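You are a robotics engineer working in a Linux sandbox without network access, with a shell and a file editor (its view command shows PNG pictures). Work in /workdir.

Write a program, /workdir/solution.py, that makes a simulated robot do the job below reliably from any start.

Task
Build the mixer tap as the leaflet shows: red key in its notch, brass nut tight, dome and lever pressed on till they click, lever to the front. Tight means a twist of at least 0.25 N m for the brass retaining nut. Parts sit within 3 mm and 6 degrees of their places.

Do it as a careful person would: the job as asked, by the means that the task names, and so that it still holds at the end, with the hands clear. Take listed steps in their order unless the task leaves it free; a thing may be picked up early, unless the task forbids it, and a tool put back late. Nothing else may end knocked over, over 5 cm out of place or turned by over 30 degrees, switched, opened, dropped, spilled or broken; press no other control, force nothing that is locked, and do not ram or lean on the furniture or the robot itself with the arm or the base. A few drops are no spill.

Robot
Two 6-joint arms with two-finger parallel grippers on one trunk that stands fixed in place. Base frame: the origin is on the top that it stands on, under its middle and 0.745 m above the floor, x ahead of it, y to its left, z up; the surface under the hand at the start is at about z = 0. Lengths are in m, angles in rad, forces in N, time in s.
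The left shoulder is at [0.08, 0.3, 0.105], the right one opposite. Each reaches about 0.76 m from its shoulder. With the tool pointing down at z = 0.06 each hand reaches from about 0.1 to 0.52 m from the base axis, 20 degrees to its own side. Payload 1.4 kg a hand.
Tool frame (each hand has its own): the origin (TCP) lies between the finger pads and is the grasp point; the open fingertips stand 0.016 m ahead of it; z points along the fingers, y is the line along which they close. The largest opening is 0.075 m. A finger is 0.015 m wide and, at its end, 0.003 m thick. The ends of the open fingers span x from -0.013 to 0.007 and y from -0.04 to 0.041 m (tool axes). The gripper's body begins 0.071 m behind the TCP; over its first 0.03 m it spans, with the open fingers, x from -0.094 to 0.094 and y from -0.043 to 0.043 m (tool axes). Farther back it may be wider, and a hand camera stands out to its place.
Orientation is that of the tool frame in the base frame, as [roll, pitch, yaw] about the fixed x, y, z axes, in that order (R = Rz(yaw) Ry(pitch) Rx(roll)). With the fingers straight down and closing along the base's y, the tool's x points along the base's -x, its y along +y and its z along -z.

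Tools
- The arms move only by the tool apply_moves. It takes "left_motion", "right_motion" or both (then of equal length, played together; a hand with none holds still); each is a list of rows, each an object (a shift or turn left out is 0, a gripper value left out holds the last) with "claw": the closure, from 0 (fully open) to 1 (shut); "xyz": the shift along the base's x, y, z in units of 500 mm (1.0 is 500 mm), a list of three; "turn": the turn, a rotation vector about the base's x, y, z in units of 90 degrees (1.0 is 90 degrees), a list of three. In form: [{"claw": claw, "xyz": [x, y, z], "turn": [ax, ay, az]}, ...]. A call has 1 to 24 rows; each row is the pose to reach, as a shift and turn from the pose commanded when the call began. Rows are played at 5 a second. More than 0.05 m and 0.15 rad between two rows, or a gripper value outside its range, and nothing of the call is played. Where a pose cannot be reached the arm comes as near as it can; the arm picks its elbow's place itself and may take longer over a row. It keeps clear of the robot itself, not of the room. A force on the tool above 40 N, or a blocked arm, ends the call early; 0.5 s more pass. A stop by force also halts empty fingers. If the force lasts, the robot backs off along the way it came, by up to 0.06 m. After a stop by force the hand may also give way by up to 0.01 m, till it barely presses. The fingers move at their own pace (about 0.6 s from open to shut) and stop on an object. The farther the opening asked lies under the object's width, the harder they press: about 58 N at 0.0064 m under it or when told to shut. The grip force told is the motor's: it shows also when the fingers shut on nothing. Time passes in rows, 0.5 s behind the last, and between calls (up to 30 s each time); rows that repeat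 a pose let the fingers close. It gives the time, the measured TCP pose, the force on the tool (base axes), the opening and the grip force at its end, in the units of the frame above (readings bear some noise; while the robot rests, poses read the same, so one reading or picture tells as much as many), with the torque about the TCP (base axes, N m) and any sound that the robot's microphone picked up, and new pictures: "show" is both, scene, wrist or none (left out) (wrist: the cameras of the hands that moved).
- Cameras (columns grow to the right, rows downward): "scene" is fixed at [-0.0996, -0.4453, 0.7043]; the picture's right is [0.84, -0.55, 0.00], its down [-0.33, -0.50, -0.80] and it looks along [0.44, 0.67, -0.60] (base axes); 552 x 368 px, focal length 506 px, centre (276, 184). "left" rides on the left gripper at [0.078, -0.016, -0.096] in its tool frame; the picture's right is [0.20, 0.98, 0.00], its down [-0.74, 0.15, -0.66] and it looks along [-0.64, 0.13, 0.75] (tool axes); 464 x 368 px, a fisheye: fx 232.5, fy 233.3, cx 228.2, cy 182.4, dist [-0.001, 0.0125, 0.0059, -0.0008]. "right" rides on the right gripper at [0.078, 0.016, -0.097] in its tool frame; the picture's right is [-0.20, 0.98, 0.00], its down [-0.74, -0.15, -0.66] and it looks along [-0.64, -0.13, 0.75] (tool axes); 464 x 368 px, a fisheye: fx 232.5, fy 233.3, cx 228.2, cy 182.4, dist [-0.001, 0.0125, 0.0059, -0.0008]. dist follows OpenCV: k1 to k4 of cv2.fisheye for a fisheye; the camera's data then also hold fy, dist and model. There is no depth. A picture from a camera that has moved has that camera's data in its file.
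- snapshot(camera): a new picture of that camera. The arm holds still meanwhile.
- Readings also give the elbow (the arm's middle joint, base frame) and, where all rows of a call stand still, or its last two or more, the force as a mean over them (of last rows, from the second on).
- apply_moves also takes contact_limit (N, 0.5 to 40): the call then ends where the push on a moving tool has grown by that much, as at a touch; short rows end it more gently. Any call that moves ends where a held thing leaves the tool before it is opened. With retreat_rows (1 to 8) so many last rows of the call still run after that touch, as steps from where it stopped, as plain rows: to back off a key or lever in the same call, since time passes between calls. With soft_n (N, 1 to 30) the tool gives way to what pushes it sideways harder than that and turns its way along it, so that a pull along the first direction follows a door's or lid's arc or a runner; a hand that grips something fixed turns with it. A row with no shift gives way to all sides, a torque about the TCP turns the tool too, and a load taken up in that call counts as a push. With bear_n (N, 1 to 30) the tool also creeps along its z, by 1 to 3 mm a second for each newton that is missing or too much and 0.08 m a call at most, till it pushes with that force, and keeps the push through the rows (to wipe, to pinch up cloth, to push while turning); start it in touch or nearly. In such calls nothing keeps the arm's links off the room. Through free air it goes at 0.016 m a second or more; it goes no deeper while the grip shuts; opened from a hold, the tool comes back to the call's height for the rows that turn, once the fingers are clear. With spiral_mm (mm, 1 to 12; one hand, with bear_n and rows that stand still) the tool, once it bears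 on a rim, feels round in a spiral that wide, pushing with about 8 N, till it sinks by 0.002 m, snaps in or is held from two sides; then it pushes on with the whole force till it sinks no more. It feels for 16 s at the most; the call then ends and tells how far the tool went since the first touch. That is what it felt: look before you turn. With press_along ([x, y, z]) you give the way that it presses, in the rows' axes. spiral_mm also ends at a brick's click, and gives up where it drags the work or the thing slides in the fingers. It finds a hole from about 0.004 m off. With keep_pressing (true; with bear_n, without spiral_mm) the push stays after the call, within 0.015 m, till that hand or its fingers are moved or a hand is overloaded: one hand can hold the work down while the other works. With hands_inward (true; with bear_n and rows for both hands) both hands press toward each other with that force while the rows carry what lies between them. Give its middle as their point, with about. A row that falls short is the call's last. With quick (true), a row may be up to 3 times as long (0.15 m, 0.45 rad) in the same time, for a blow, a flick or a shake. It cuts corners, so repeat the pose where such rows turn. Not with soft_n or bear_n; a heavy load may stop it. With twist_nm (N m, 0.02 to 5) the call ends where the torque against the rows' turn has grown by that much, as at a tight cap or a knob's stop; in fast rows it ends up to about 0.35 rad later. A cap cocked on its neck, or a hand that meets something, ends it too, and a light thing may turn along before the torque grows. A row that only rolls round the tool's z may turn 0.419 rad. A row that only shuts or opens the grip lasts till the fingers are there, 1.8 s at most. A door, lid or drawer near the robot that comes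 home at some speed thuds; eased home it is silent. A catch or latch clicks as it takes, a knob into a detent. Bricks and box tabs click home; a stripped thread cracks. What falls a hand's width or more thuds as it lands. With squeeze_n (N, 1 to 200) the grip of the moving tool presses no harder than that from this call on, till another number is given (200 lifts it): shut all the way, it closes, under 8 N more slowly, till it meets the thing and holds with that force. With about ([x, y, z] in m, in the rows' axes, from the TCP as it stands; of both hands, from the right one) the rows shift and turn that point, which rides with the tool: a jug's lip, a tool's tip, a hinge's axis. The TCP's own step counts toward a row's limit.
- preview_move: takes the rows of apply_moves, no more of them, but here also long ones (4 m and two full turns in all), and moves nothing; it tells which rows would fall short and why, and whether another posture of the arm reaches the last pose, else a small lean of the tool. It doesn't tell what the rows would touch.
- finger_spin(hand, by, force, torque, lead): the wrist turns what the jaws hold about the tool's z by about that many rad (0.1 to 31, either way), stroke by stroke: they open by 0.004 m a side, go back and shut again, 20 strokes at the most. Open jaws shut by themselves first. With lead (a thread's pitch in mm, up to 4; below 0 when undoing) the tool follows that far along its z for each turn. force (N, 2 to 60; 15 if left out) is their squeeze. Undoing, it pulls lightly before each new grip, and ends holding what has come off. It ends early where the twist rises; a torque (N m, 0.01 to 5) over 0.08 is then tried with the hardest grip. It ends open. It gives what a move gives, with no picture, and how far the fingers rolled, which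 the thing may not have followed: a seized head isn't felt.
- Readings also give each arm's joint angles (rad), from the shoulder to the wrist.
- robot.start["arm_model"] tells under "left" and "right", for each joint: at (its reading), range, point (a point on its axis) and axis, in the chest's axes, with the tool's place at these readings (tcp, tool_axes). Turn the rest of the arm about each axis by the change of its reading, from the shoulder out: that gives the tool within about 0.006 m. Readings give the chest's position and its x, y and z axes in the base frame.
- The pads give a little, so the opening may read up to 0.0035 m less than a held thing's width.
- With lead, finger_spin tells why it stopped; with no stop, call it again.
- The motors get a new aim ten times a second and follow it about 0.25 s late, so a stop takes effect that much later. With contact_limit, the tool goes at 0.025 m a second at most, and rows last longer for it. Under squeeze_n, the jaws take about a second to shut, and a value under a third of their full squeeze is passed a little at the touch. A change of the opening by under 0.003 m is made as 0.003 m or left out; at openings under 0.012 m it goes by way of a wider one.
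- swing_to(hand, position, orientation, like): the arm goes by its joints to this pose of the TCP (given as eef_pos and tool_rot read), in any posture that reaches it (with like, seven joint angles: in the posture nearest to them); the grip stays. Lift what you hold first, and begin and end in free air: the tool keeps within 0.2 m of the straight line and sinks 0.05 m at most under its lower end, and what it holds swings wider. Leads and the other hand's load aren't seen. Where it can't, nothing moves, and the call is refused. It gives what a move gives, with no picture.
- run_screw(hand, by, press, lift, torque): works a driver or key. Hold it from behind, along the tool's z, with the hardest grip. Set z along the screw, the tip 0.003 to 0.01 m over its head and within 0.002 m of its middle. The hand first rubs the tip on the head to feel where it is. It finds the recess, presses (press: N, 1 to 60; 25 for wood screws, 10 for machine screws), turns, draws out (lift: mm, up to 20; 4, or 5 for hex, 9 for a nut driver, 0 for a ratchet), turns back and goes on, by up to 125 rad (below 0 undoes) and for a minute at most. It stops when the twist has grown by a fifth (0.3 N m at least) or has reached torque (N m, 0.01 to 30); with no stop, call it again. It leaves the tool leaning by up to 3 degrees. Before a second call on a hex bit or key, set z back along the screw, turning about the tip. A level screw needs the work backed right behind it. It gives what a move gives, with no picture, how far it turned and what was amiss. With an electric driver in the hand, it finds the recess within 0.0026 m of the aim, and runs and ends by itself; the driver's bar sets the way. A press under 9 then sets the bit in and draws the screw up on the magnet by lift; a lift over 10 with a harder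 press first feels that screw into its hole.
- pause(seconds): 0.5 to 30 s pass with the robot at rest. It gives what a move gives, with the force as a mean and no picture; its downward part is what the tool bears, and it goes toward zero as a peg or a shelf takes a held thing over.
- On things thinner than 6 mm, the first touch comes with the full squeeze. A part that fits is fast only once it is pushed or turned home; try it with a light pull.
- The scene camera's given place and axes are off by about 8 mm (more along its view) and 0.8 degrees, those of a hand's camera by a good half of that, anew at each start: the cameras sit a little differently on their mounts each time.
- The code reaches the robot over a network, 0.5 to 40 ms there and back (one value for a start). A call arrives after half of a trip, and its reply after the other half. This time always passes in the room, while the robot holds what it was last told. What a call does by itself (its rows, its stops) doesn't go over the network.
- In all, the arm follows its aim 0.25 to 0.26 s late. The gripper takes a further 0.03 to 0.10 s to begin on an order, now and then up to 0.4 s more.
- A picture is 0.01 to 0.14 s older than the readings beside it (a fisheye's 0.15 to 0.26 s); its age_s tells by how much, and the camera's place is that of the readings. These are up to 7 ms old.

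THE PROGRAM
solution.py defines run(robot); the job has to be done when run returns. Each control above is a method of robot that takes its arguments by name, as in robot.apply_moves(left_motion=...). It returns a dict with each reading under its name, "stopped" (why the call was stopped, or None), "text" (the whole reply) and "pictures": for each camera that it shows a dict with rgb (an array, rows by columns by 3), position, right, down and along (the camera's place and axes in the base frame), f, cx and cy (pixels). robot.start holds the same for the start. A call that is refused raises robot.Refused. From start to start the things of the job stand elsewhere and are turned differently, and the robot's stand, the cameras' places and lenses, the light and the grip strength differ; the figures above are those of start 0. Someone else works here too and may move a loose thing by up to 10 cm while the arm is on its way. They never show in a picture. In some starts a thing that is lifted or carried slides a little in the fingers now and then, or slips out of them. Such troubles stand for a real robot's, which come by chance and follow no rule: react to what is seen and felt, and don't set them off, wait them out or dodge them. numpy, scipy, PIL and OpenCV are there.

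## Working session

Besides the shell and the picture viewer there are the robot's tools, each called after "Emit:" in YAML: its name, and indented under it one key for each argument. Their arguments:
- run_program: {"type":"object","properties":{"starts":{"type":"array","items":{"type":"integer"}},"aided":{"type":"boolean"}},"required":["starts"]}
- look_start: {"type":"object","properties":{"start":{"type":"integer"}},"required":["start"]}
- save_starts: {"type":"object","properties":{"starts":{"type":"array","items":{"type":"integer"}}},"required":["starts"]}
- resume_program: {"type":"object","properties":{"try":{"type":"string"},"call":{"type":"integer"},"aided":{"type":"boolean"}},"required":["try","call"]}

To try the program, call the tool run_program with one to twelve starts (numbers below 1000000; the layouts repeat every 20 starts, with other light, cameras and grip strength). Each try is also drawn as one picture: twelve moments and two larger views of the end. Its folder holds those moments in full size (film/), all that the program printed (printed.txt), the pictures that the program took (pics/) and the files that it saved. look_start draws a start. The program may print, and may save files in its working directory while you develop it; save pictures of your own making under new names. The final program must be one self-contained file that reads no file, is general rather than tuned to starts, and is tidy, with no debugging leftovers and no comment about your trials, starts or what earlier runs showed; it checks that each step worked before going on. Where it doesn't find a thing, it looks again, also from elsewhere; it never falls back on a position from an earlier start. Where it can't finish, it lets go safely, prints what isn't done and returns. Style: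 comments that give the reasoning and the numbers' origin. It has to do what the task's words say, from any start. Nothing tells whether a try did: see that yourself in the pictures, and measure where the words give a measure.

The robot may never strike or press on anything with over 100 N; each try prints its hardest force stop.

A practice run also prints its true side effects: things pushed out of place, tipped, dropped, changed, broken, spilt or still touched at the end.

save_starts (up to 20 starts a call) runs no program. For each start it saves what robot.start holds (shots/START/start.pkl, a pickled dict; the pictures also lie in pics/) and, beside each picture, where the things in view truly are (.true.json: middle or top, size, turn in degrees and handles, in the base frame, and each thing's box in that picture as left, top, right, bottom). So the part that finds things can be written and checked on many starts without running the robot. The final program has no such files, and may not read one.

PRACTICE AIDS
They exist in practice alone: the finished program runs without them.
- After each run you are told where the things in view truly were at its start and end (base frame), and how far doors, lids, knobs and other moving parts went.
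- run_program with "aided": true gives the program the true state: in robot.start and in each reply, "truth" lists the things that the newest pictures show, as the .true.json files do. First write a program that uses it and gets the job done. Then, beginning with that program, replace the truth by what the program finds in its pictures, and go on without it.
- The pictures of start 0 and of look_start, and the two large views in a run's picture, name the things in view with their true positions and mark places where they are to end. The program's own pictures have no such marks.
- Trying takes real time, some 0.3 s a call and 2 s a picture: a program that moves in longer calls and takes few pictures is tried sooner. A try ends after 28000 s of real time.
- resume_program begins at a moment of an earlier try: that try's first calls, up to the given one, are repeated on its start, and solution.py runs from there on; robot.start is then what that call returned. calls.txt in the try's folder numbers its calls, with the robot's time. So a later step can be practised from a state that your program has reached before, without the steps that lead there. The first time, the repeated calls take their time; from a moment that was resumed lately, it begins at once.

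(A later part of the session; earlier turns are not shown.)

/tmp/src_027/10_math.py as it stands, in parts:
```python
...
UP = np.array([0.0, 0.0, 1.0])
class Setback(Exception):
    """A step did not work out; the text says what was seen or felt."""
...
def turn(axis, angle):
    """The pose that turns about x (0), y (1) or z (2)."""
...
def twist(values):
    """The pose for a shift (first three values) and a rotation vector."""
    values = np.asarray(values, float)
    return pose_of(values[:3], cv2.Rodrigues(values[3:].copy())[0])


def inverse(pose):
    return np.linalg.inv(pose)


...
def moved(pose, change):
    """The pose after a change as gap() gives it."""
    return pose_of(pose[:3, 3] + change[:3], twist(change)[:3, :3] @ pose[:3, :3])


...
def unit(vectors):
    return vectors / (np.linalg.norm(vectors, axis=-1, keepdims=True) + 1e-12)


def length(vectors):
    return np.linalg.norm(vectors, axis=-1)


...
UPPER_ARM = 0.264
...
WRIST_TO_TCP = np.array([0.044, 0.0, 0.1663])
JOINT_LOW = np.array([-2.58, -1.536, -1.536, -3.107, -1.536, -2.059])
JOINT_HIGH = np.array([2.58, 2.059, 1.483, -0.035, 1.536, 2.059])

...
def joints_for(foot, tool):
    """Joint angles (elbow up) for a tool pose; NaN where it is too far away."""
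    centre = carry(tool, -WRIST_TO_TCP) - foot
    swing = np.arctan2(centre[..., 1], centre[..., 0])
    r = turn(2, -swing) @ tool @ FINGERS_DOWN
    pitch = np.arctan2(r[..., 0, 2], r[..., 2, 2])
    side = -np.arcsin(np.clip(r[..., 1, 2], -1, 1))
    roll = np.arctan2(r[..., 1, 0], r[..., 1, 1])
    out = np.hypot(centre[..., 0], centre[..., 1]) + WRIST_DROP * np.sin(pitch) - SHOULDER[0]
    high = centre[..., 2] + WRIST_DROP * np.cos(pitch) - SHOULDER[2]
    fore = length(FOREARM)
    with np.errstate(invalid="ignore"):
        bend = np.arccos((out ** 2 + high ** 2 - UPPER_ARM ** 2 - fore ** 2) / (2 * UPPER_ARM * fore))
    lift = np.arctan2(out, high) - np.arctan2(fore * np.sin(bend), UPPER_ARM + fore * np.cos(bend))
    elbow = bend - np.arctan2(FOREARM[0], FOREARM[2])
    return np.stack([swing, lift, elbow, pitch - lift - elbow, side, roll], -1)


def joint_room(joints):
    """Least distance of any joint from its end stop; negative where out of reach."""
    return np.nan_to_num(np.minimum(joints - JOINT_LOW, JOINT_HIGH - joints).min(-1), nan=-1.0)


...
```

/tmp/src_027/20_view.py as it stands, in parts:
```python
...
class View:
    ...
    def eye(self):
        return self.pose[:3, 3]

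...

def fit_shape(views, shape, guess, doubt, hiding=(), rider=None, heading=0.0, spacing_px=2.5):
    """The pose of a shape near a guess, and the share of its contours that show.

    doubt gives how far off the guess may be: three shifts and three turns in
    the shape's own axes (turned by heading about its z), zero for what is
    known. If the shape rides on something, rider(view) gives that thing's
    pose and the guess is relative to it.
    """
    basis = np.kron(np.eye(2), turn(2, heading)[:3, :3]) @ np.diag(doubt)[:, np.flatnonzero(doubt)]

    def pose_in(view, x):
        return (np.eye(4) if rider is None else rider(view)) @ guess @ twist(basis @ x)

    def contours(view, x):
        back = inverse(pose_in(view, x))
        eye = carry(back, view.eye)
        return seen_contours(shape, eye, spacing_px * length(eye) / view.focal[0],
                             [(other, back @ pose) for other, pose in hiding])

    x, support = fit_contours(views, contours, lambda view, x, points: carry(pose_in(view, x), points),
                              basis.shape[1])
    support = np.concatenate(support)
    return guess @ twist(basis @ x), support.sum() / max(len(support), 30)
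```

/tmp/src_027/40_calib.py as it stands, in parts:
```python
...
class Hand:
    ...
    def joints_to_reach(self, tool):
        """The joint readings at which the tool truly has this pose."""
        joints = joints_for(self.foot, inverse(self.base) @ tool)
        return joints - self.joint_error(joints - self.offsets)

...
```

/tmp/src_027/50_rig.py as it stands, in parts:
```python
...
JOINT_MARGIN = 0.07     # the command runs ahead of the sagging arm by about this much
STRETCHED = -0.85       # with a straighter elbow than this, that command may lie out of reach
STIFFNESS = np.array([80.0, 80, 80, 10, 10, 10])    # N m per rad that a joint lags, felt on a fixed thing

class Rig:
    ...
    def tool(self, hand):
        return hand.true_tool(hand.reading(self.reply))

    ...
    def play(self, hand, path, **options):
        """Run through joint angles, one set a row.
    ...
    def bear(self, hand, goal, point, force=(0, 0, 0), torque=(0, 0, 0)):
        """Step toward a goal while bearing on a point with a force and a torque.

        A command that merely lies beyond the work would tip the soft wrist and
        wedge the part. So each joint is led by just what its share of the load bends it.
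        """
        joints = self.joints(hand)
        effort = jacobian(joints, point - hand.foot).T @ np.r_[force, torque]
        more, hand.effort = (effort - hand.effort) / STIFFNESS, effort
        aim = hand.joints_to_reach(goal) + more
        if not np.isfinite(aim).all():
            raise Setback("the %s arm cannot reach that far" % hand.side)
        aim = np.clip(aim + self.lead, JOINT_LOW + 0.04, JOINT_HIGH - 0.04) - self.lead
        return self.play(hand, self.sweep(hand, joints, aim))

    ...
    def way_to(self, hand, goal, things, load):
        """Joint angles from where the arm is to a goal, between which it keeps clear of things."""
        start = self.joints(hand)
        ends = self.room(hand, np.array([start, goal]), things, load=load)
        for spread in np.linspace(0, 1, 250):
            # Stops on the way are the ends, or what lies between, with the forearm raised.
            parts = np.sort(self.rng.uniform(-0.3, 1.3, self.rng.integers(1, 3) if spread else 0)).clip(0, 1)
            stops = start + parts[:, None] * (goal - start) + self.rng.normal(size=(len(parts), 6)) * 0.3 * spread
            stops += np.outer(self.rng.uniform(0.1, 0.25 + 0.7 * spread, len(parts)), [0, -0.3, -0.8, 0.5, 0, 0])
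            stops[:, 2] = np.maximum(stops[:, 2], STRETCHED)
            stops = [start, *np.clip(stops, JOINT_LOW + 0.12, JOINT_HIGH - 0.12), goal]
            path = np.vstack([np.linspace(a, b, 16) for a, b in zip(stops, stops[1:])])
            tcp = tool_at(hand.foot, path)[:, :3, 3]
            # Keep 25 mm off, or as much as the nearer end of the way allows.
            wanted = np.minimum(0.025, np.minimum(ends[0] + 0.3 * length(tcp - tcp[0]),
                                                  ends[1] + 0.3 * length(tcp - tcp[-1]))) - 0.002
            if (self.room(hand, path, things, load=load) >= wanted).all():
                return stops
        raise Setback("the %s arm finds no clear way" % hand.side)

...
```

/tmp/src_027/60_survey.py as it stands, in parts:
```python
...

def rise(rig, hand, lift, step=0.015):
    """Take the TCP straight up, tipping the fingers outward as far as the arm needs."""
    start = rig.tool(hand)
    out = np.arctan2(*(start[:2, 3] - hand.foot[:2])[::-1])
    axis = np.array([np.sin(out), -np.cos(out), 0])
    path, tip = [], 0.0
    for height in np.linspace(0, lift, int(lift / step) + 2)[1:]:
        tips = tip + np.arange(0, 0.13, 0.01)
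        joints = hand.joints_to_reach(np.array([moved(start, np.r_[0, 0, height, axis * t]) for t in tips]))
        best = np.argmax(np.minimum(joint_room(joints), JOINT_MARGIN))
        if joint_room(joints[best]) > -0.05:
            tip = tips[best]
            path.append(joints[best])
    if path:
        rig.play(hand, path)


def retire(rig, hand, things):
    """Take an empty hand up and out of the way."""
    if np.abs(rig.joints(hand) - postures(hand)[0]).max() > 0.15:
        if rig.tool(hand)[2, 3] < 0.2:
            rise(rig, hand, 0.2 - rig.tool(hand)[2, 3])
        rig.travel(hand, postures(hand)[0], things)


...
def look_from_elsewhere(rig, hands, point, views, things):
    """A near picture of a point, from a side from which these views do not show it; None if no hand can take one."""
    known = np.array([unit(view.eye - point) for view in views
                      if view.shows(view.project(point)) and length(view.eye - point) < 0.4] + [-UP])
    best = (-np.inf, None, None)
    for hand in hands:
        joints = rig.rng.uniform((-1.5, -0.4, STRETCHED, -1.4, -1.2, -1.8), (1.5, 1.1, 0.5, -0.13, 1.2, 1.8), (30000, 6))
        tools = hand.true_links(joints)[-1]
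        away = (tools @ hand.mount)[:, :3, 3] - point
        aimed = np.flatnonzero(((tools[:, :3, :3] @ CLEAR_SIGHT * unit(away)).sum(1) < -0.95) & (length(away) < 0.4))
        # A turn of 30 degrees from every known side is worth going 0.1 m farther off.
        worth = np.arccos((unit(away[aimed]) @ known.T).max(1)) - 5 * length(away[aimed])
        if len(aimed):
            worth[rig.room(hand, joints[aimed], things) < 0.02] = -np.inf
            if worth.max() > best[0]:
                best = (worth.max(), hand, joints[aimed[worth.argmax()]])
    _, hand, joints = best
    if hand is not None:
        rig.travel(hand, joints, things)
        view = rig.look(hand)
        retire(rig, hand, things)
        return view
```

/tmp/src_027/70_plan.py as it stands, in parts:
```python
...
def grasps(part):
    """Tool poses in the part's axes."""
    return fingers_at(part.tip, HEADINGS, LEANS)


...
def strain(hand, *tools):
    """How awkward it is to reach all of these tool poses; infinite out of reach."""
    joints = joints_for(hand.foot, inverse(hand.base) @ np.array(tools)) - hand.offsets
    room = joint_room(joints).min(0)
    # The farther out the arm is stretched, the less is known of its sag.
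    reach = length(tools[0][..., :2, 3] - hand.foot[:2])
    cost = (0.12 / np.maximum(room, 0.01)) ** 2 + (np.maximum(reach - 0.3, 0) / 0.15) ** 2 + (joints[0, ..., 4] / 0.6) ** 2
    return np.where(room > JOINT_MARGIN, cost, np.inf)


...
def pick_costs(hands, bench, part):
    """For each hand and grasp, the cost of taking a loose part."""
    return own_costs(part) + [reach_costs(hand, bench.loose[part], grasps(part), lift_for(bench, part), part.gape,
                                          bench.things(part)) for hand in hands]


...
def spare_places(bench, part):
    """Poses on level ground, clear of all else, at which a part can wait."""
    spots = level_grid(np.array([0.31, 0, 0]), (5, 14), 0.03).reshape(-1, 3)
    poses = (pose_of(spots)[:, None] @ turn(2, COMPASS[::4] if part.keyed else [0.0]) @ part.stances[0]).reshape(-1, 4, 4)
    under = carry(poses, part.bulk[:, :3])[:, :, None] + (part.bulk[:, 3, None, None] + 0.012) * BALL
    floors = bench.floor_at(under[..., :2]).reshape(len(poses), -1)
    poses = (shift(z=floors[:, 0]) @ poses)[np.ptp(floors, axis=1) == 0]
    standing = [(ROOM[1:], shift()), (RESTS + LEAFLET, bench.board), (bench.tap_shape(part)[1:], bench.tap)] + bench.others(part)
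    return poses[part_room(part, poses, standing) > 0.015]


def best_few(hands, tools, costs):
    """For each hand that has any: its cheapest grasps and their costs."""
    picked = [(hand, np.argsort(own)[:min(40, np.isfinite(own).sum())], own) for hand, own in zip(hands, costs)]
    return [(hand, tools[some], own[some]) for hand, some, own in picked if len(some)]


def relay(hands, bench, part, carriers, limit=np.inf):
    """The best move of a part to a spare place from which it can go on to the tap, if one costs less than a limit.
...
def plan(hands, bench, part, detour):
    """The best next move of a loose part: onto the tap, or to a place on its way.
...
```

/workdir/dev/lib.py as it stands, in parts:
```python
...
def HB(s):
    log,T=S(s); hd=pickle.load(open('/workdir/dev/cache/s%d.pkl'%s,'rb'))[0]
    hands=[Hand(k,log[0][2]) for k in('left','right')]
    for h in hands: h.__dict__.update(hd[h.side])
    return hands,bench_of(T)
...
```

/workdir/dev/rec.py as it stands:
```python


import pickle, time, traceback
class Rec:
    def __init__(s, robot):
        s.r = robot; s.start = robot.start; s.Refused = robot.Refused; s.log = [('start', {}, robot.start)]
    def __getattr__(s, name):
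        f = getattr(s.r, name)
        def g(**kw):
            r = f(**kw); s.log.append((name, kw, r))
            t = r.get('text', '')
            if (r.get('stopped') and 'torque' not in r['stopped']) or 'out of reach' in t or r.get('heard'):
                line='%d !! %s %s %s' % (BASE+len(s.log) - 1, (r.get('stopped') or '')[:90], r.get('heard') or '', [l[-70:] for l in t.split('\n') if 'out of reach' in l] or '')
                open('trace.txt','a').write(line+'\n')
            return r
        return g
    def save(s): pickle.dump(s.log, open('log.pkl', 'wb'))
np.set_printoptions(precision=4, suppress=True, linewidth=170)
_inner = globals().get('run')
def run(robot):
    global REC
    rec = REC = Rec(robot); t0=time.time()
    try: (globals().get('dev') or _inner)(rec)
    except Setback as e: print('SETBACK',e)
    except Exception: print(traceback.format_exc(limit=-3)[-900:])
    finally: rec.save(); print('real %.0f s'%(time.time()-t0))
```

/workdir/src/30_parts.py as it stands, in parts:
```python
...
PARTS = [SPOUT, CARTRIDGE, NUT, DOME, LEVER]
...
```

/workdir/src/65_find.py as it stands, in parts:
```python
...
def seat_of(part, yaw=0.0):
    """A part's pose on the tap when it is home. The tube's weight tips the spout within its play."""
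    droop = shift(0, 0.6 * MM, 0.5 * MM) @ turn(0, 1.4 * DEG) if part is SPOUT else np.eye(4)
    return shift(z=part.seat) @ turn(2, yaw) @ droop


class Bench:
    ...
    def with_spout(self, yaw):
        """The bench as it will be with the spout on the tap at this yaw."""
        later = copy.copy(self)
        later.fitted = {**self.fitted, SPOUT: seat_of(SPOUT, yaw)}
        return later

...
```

```bash
cd /workdir; cp -r src /tmp/src_027b; cat > /tmp/ed.py <<'E'
def edit(path,*pairs):
    p='/workdir/src/'+path; s=open(p).read()
    for a,b in zip(pairs[::2],pairs[1::2]):
        assert s.count(a)==1,(path,s.count(a),a)
        s=s.replace(a,b)
    open(p,'w').write(s)
def between(path,a,b,new):
    """replace from the start of a up to (not including) b"""
    p='/workdir/src/'+path; s=open(p).read()
    assert s.count(a)==1,(path,s.count(a),a)
    i=s.index(a); j=len(s) if b is None else s.index(b,i)
    open(p,'w').write(s[:i]+new+s[j:])
E
cp /tmp/ed.py dev/ed.py; python3 - <<'E'
exec(open('/workdir/dev/ed.py').read())
edit('10_math.py',
'''JOINT_LOW = np.array([-2.58, -1.536, -1.536, -3.107, -1.536, -2.059])
''','''JOINT_LOW = np.array([-2.58, -1.536, -1.3, -3.107, -1.536, -2.059])     # the elbow is straight at -1.33
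''',
'''    """Joint angles (elbow up) for a tool pose; NaN where it is too far away."""''',
'''    """Joint angles (elbow up) for a tool pose; the elbow is straight where that is too far away."""''',
'''    with np.errstate(invalid="ignore"):
        bend = np.arccos((out ** 2 + high ** 2 - UPPER_ARM ** 2 - fore ** 2) / (2 * UPPER_ARM * fore))
''','''    bend = np.arccos(np.clip((out ** 2 + high ** 2 - UPPER_ARM ** 2 - fore ** 2) / (2 * UPPER_ARM * fore), -1, 1))
''',
'''def joint_room(joints):
    """Least distance of any joint from its end stop; negative where out of reach."""
    return np.nan_to_num(np.minimum(joints - JOINT_LOW, JOINT_HIGH - joints).min(-1), nan=-1.0)
''','''def joint_room(joints, straightest=JOINT_LOW[2]):
    """Least distance of any joint from its end stop; negative where out of reach."""
    return np.minimum(np.minimum(joints - JOINT_LOW, JOINT_HIGH - joints).min(-1), joints[..., 2] - straightest)
''')
edit('20_view.py',
'def fit_shape(views, shape, guess, doubt, hiding=(), rider=None, heading=0.0, spacing_px=2.5):',
'def fit_shape(views, shape, guess, doubt, hiding=(), rider=None, pivot=np.eye(4), spacing_px=2.5):',
'''    doubt gives how far off the guess may be: three shifts and three turns in
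    the shape's own axes (turned by heading about its z), zero for what is
    known. If the shape rides on something, rider(view) gives that thing's
    pose and the guess is relative to it.
    """
    basis = np.kron(np.eye(2), turn(2, heading)[:3, :3]) @ np.diag(doubt)[:, np.flatnonzero(doubt)]

    def pose_in(view, x):
        return (np.eye(4) if rider is None else rider(view)) @ guess @ twist(basis @ x)
''','''    doubt gives how far off the guess may be: three shifts and three turns of
    the pivot (a pose in the shape's axes), zero for what is known. If the
    shape rides on something, rider(view) gives that thing's pose and the
    guess is relative to it.
    """
    basis = np.diag(doubt)[:, np.flatnonzero(doubt)]
    before, after = guess @ pivot, inverse(pivot)

    def pose_in(view, x):
        return (np.eye(4) if rider is None else rider(view)) @ before @ twist(basis @ x) @ after
''',
'    return guess @ twist(basis @ x), support.sum()','    return before @ twist(basis @ x) @ after, support.sum()')
edit('50_rig.py',
'''STRETCHED = -0.85       # with a straighter elbow than this, that command may lie out of reach
''','''STRETCHED = -0.95       # with a straighter elbow than this, the joints' friction is read as 40 N along the arm
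''',
'''        aim = hand.joints_to_reach(goal) + more
        if not np.isfinite(aim).all():
            raise Setback("the %s arm cannot reach that far" % hand.side)
        aim = np.clip(aim + self.lead, JOINT_LOW + 0.04, JOINT_HIGH - 0.04) - self.lead
''','''        aim = np.clip(hand.joints_to_reach(goal) + more + self.lead, JOINT_LOW + 0.04, JOINT_HIGH - 0.04) - self.lead
''')
between('50_rig.py','        for spread in np.linspace(0, 1, 250):','            path = np.vstack([np.linspace(a, b, 16)','''        for spread in np.linspace(0, 1, 500):
            # Stops on the way are the ends, or what lies between, with shoulder and forearm raised.
            parts = np.sort(self.rng.uniform(-0.3, 1.3, self.rng.integers(1, 4) if spread else 0)).clip(0, 1)
            stops = start + parts[:, None] * (goal - start) + self.rng.normal(size=(len(parts), 6)) * 0.3 * spread * self.rng.random()
            stops += self.rng.uniform(0.1, 0.35 + 1.2 * spread, (len(parts), 1)) \\
                * self.rng.uniform([0, -0.7, -0.9, 0, 0, 0], [0, -0.1, 0, 0.6, 0, 0], (len(parts), 6))
            stops[:, 2] = np.maximum(stops[:, 2], STRETCHED + 0.1)
            stops = [start, *np.clip(stops, JOINT_LOW + 0.12, JOINT_HIGH - 0.12), goal]
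''')
edit('50_rig.py','''            # Keep 25 mm off, or as much as the nearer end of the way allows.
            wanted = np.minimum(0.025, np.minimum(ends[0] + 0.3 * length(tcp - tcp[0]),
                                                  ends[1] + 0.3 * length(tcp - tcp[-1]))) - 0.002
''','''            # Keep 25 mm off (15 if that is hard), or as much as the nearer end of the way allows.
            wanted = np.minimum(ends[0] + 0.3 * length(tcp - tcp[0]), ends[1] + 0.3 * length(tcp - tcp[-1]))
            wanted = np.minimum(wanted, 0.025 - 0.01 * spread) - 0.002 - 0.004 * spread
''')
between('60_survey.py','def rise(','def retire(','''def rise(rig, hand, lift, step=0.015):
    """Take the TCP straight up. As far as the arm needs it, the fingers tip outward and the hand draws in."""
    start = rig.tool(hand)
    out = unit((start[:3, 3] - hand.foot) * [1, 1, 0])
    dodges = np.array([np.r_[-back * out, np.cross(out, UP) * tip] for back in np.linspace(0, step, 6) for tip in np.linspace(0, 0.12, 9)])
    straightest = min(STRETCHED, rig.joints(hand)[2] - JOINT_MARGIN)
    path, dodged = [], np.zeros(6)
    for height in np.linspace(0, lift, int(lift / step) + 2)[1:]:
        joints = hand.joints_to_reach(np.array([moved(start, dodged + dodge + np.r_[height * UP, 0, 0, 0]) for dodge in dodges]))
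        best = np.argmax(np.minimum(joint_room(joints, straightest), JOINT_MARGIN))
        if joint_room(joints[best]) > -0.05:
            dodged = dodged + dodges[best]
            path.append(joints[best])
    if path:
        rig.play(hand, path)


''')
edit('60_survey.py','(-1.5, -0.4, STRETCHED, -1.4','(-1.5, -0.4, STRETCHED + 0.1, -1.4')
edit('70_plan.py','    room = joint_room(joints).min(0)\n','    room = joint_room(joints, STRETCHED).min(0)\n',
'COMPASS[::4] if part.keyed else [0.0]','COMPASS[::4]')
E
cat > dev/tplan.py <<'E'
exec(open('/workdir/dev/lib.py').read())
for s in map(int,sys.argv[1:]):
    hands,b=HB(s); t=time.time(); line='%2d '%s
    later=b.with_spout(0.0)
    for part in PARTS[1:]:
        picks=pick_costs(hands,b,part)
        if pick_costs(hands,later,part).min()>picks.min()+4:
            m=relay(hands,later,part,best_few(hands,grasps(part),picks))
            line+='%s aside %.1f; '%(part.name[:3],m.cost)
            if m.hand: b.loose[part]=m.place
    for part in PARTS:
        line+=part.name[:3]
        try:
            for detour in (4,8,30,30):
                m=plan(hands,b,part,detour)
                e=m.hand.joints_to_reach(b.loose[part]@m.grasp)[2]
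                line+=' %s%.1f(l%.0f e%.1f)'%(m.hand.side[0],m.cost,np.degrees(np.arccos(-m.grasp[2,2])),e)
                if m.place is None: break
                b.loose[part]=m.place; line+='>'
        except Setback as e: line+=' FAIL'
        del b.loose[part]; b.fitted[part]=seat_of(part); line+=' | '
    print(line,'%.0fs'%(time.time()-t),flush=True)
E
export OMP_NUM_THREADS=1; python3 dev/tplan.py 0 1 2 3 4 5 6 7 8 9 > /tmp/p1 & python3 dev/tplan.py 10 11 12 13 14 15 16 17 18 19 > /tmp/p2; wait; cat /tmp/p1 /tmp/p2
```

```text
 0 spo l1.5(l20 e-0.1) | car l2.3(l28 e0.1) | nut l4.5(l32 e-0.5) | dom l2.4(l24 e-0.3) | lev l1.9(l24 e-0.0) |  2s
 1 spo l3.7(l20 e0.3) | car r3.3(l16 e-0.2)> r2.0(l32 e0.8) | nut r2.0(l28 e0.5) | dom r1.6(l24 e0.8) | lev r3.1(l12 e0.2)> r2.2(l28 e0.7) |  2s
 2 spo l0.7(l20 e0.3) | car l6.7(l36 e-0.6) | nut r3.6(l36 e0.7) | dom r3.2(l32 e0.9) | lev r3.8(l12 e0.2)> l2.6(l24 e-0.1) |  2s
 3 spo l2.7(l24 e0.2) | car r8.2(l44 e-0.3) | nut r5.6(l40 e0.4) | dom r4.3(l36 e0.9) | lev l3.7(l28 e-0.5) |  2s
 4 spo l3.5(l16 e0.1)> r1.5(l20 e-0.3) | car r2.1(l12 e0.1)> r1.1(l28 e0.5) | nut r1.2(l24 e0.4) | dom r0.7(l20 e0.7) | lev r2.0(l12 e0.6)> r1.3(l24 e0.5) |  2s
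 5 spo l1.1(l24 e0.2) | car r3.4(l20 e-0.3)> l2.1(l32 e0.6) | nut r3.4(l32 e0.4) | dom r2.8(l32 e0.8) | lev r2.8(l16 e0.2)> l2.1(l28 e0.3) |  2s
 6 spo l4.8(l20 e0.6) | car r2.8(l16 e-0.3)> l1.4(l24 e0.3) | nut r1.9(l16 e0.0)> l0.8(l20 e0.5) | dom r1.2(l16 e0.5)> l0.7(l20 e0.5) | lev l4.3(l24 e-0.4) |  3s
 7 car aside 3.7; spo l0.9(l20 e0.4) | car l2.1(l28 e0.3) | nut r2.2(l16 e-0.1)> l0.9(l24 e0.6) | dom l3.1(l24 e-0.5) | lev r6.5(l44 e0.6)> l1.7(l24 e0.6) |  3s
 8 lev aside 7.0; spo l2.9(l24 e-0.1) | car l3.9(l32 e-0.5) | nut l4.6(l32 e-0.5) | dom l2.4(l24 e-0.3) | lev l5.5(l36 e0.8) |  2s
 9 spo l1.0(l24 e0.3) | car l5.5(l20 e-0.5)> l3.2(l36 e0.7) | nut l3.0(l24 e-0.4) | dom l2.0(l24 e-0.1) | lev r3.4(l12 e0.0)> l2.3(l28 e0.3) |  2s
10 spo l5.4(l28 e0.6) | car r2.1(l12 e0.4)> r1.5(l28 e0.6) | nut r1.3(l20 e0.2) | dom r0.8(l20 e0.7) | lev r1.2(l24 e0.7) |  2s
11 spo l1.9(l20 e0.4) | car r8.5(l36 e-0.6)> l2.1(l28 e0.3) | nut l6.2(l36 e-0.6) | dom l3.1(l24 e-0.5) | lev l2.4(l24 e-0.2) |  2s
12 spo l1.3(l20 e0.1) | car r4.9(l28 e-0.5)> l1.5(l24 e0.3) | nut r1.9(l16 e-0.0)> l0.8(l20 e0.5) | dom r1.2(l16 e0.5)> l0.7(l20 e0.5) | lev r1.6(l16 e0.0)> l0.8(l24 e0.6) |  3s
13 spo l1.9(l16 e0.5) | car l5.1(l32 e-0.5) | nut r4.9(l40 e0.6) | dom l2.9(l24 e-0.3) | lev l3.0(l24 e-0.3) |  2s
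14 spo l0.6(l20 e0.4) | car r4.8(l20 e-0.5)> l2.3(l28 e0.3) | nut r3.4(l32 e0.5) | dom r2.9(l32 e0.9) | lev r2.1(l16 e0.3)> l1.3(l24 e0.6) |  2s
15 spo l1.7(l20 e0.6) | car l3.7(l32 e-0.1) | nut r3.7(l36 e0.7) | dom l2.8(l24 e-0.4) | lev l2.8(l24 e-0.2) |  1s
16 spo l1.1(l20 e0.7) | car l2.9(l28 e-0.2) | nut l3.0(l24 e-0.5) | dom l2.0(l24 e-0.1) | lev l1.6(l24 e0.1) |  1s
17 spo l3.8(l36 e0.6) | car r4.3(l32 e0.3) | nut r0.8(l20 e0.5) | dom r0.6(l20 e0.8) | lev r2.0(l12 e0.7)> r1.3(l20 e0.6) |  1s
18 lev aside 2.4; spo l4.1(l20 e0.6) | car l7.4(l40 e-0.5) | nut r5.8(l40 e0.5) | dom l3.5(l28 e-0.5) | lev l1.4(l24 e0.6) |  2s
19 spo l3.0(l16 e0.0) | car r3.6(l20 e-0.5)> l1.1(l24 e0.5) | nut r5.8(l40 e0.5) | dom l3.2(l24 e-0.5) | lev r3.5(l36 e0.5)> l0.9(l20 e0.5) |  3s
```

```bash
cd /workdir; ls; wc -l src/*.py; cat build.sh
```

```text
__pycache__
build.sh
dev
pics
runs
shots
solution.py
src
start0
tr.sh
viz
   168 src/10_math.py
   323 src/20_view.py
    78 src/30_parts.py
   185 src/40_calib.py
   207 src/50_rig.py
    81 src/60_survey.py
   269 src/65_find.py
   184 src/70_plan.py
   131 src/80_steps.py
   495 src/90_job.py
  2121 total
#!/bin/bash
# build.sh            -> final program
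# build.sh rec        -> final program + recorder
# build.sh NAME       -> sources + recorder + dev/d0.py + dev/NAME.py (defines dev(robot))
cd /workdir
if [ -z "$1" ]; then cat src/*.py > solution.py
elif [ "$1" = rec ]; then cat src/*.py dev/rec.py > solution.py
else cat src/*.py dev/rec.py dev/d0.py dev/$1.py > solution.py; fi
python3 -m py_compile solution.py && wc -l solution.py
```

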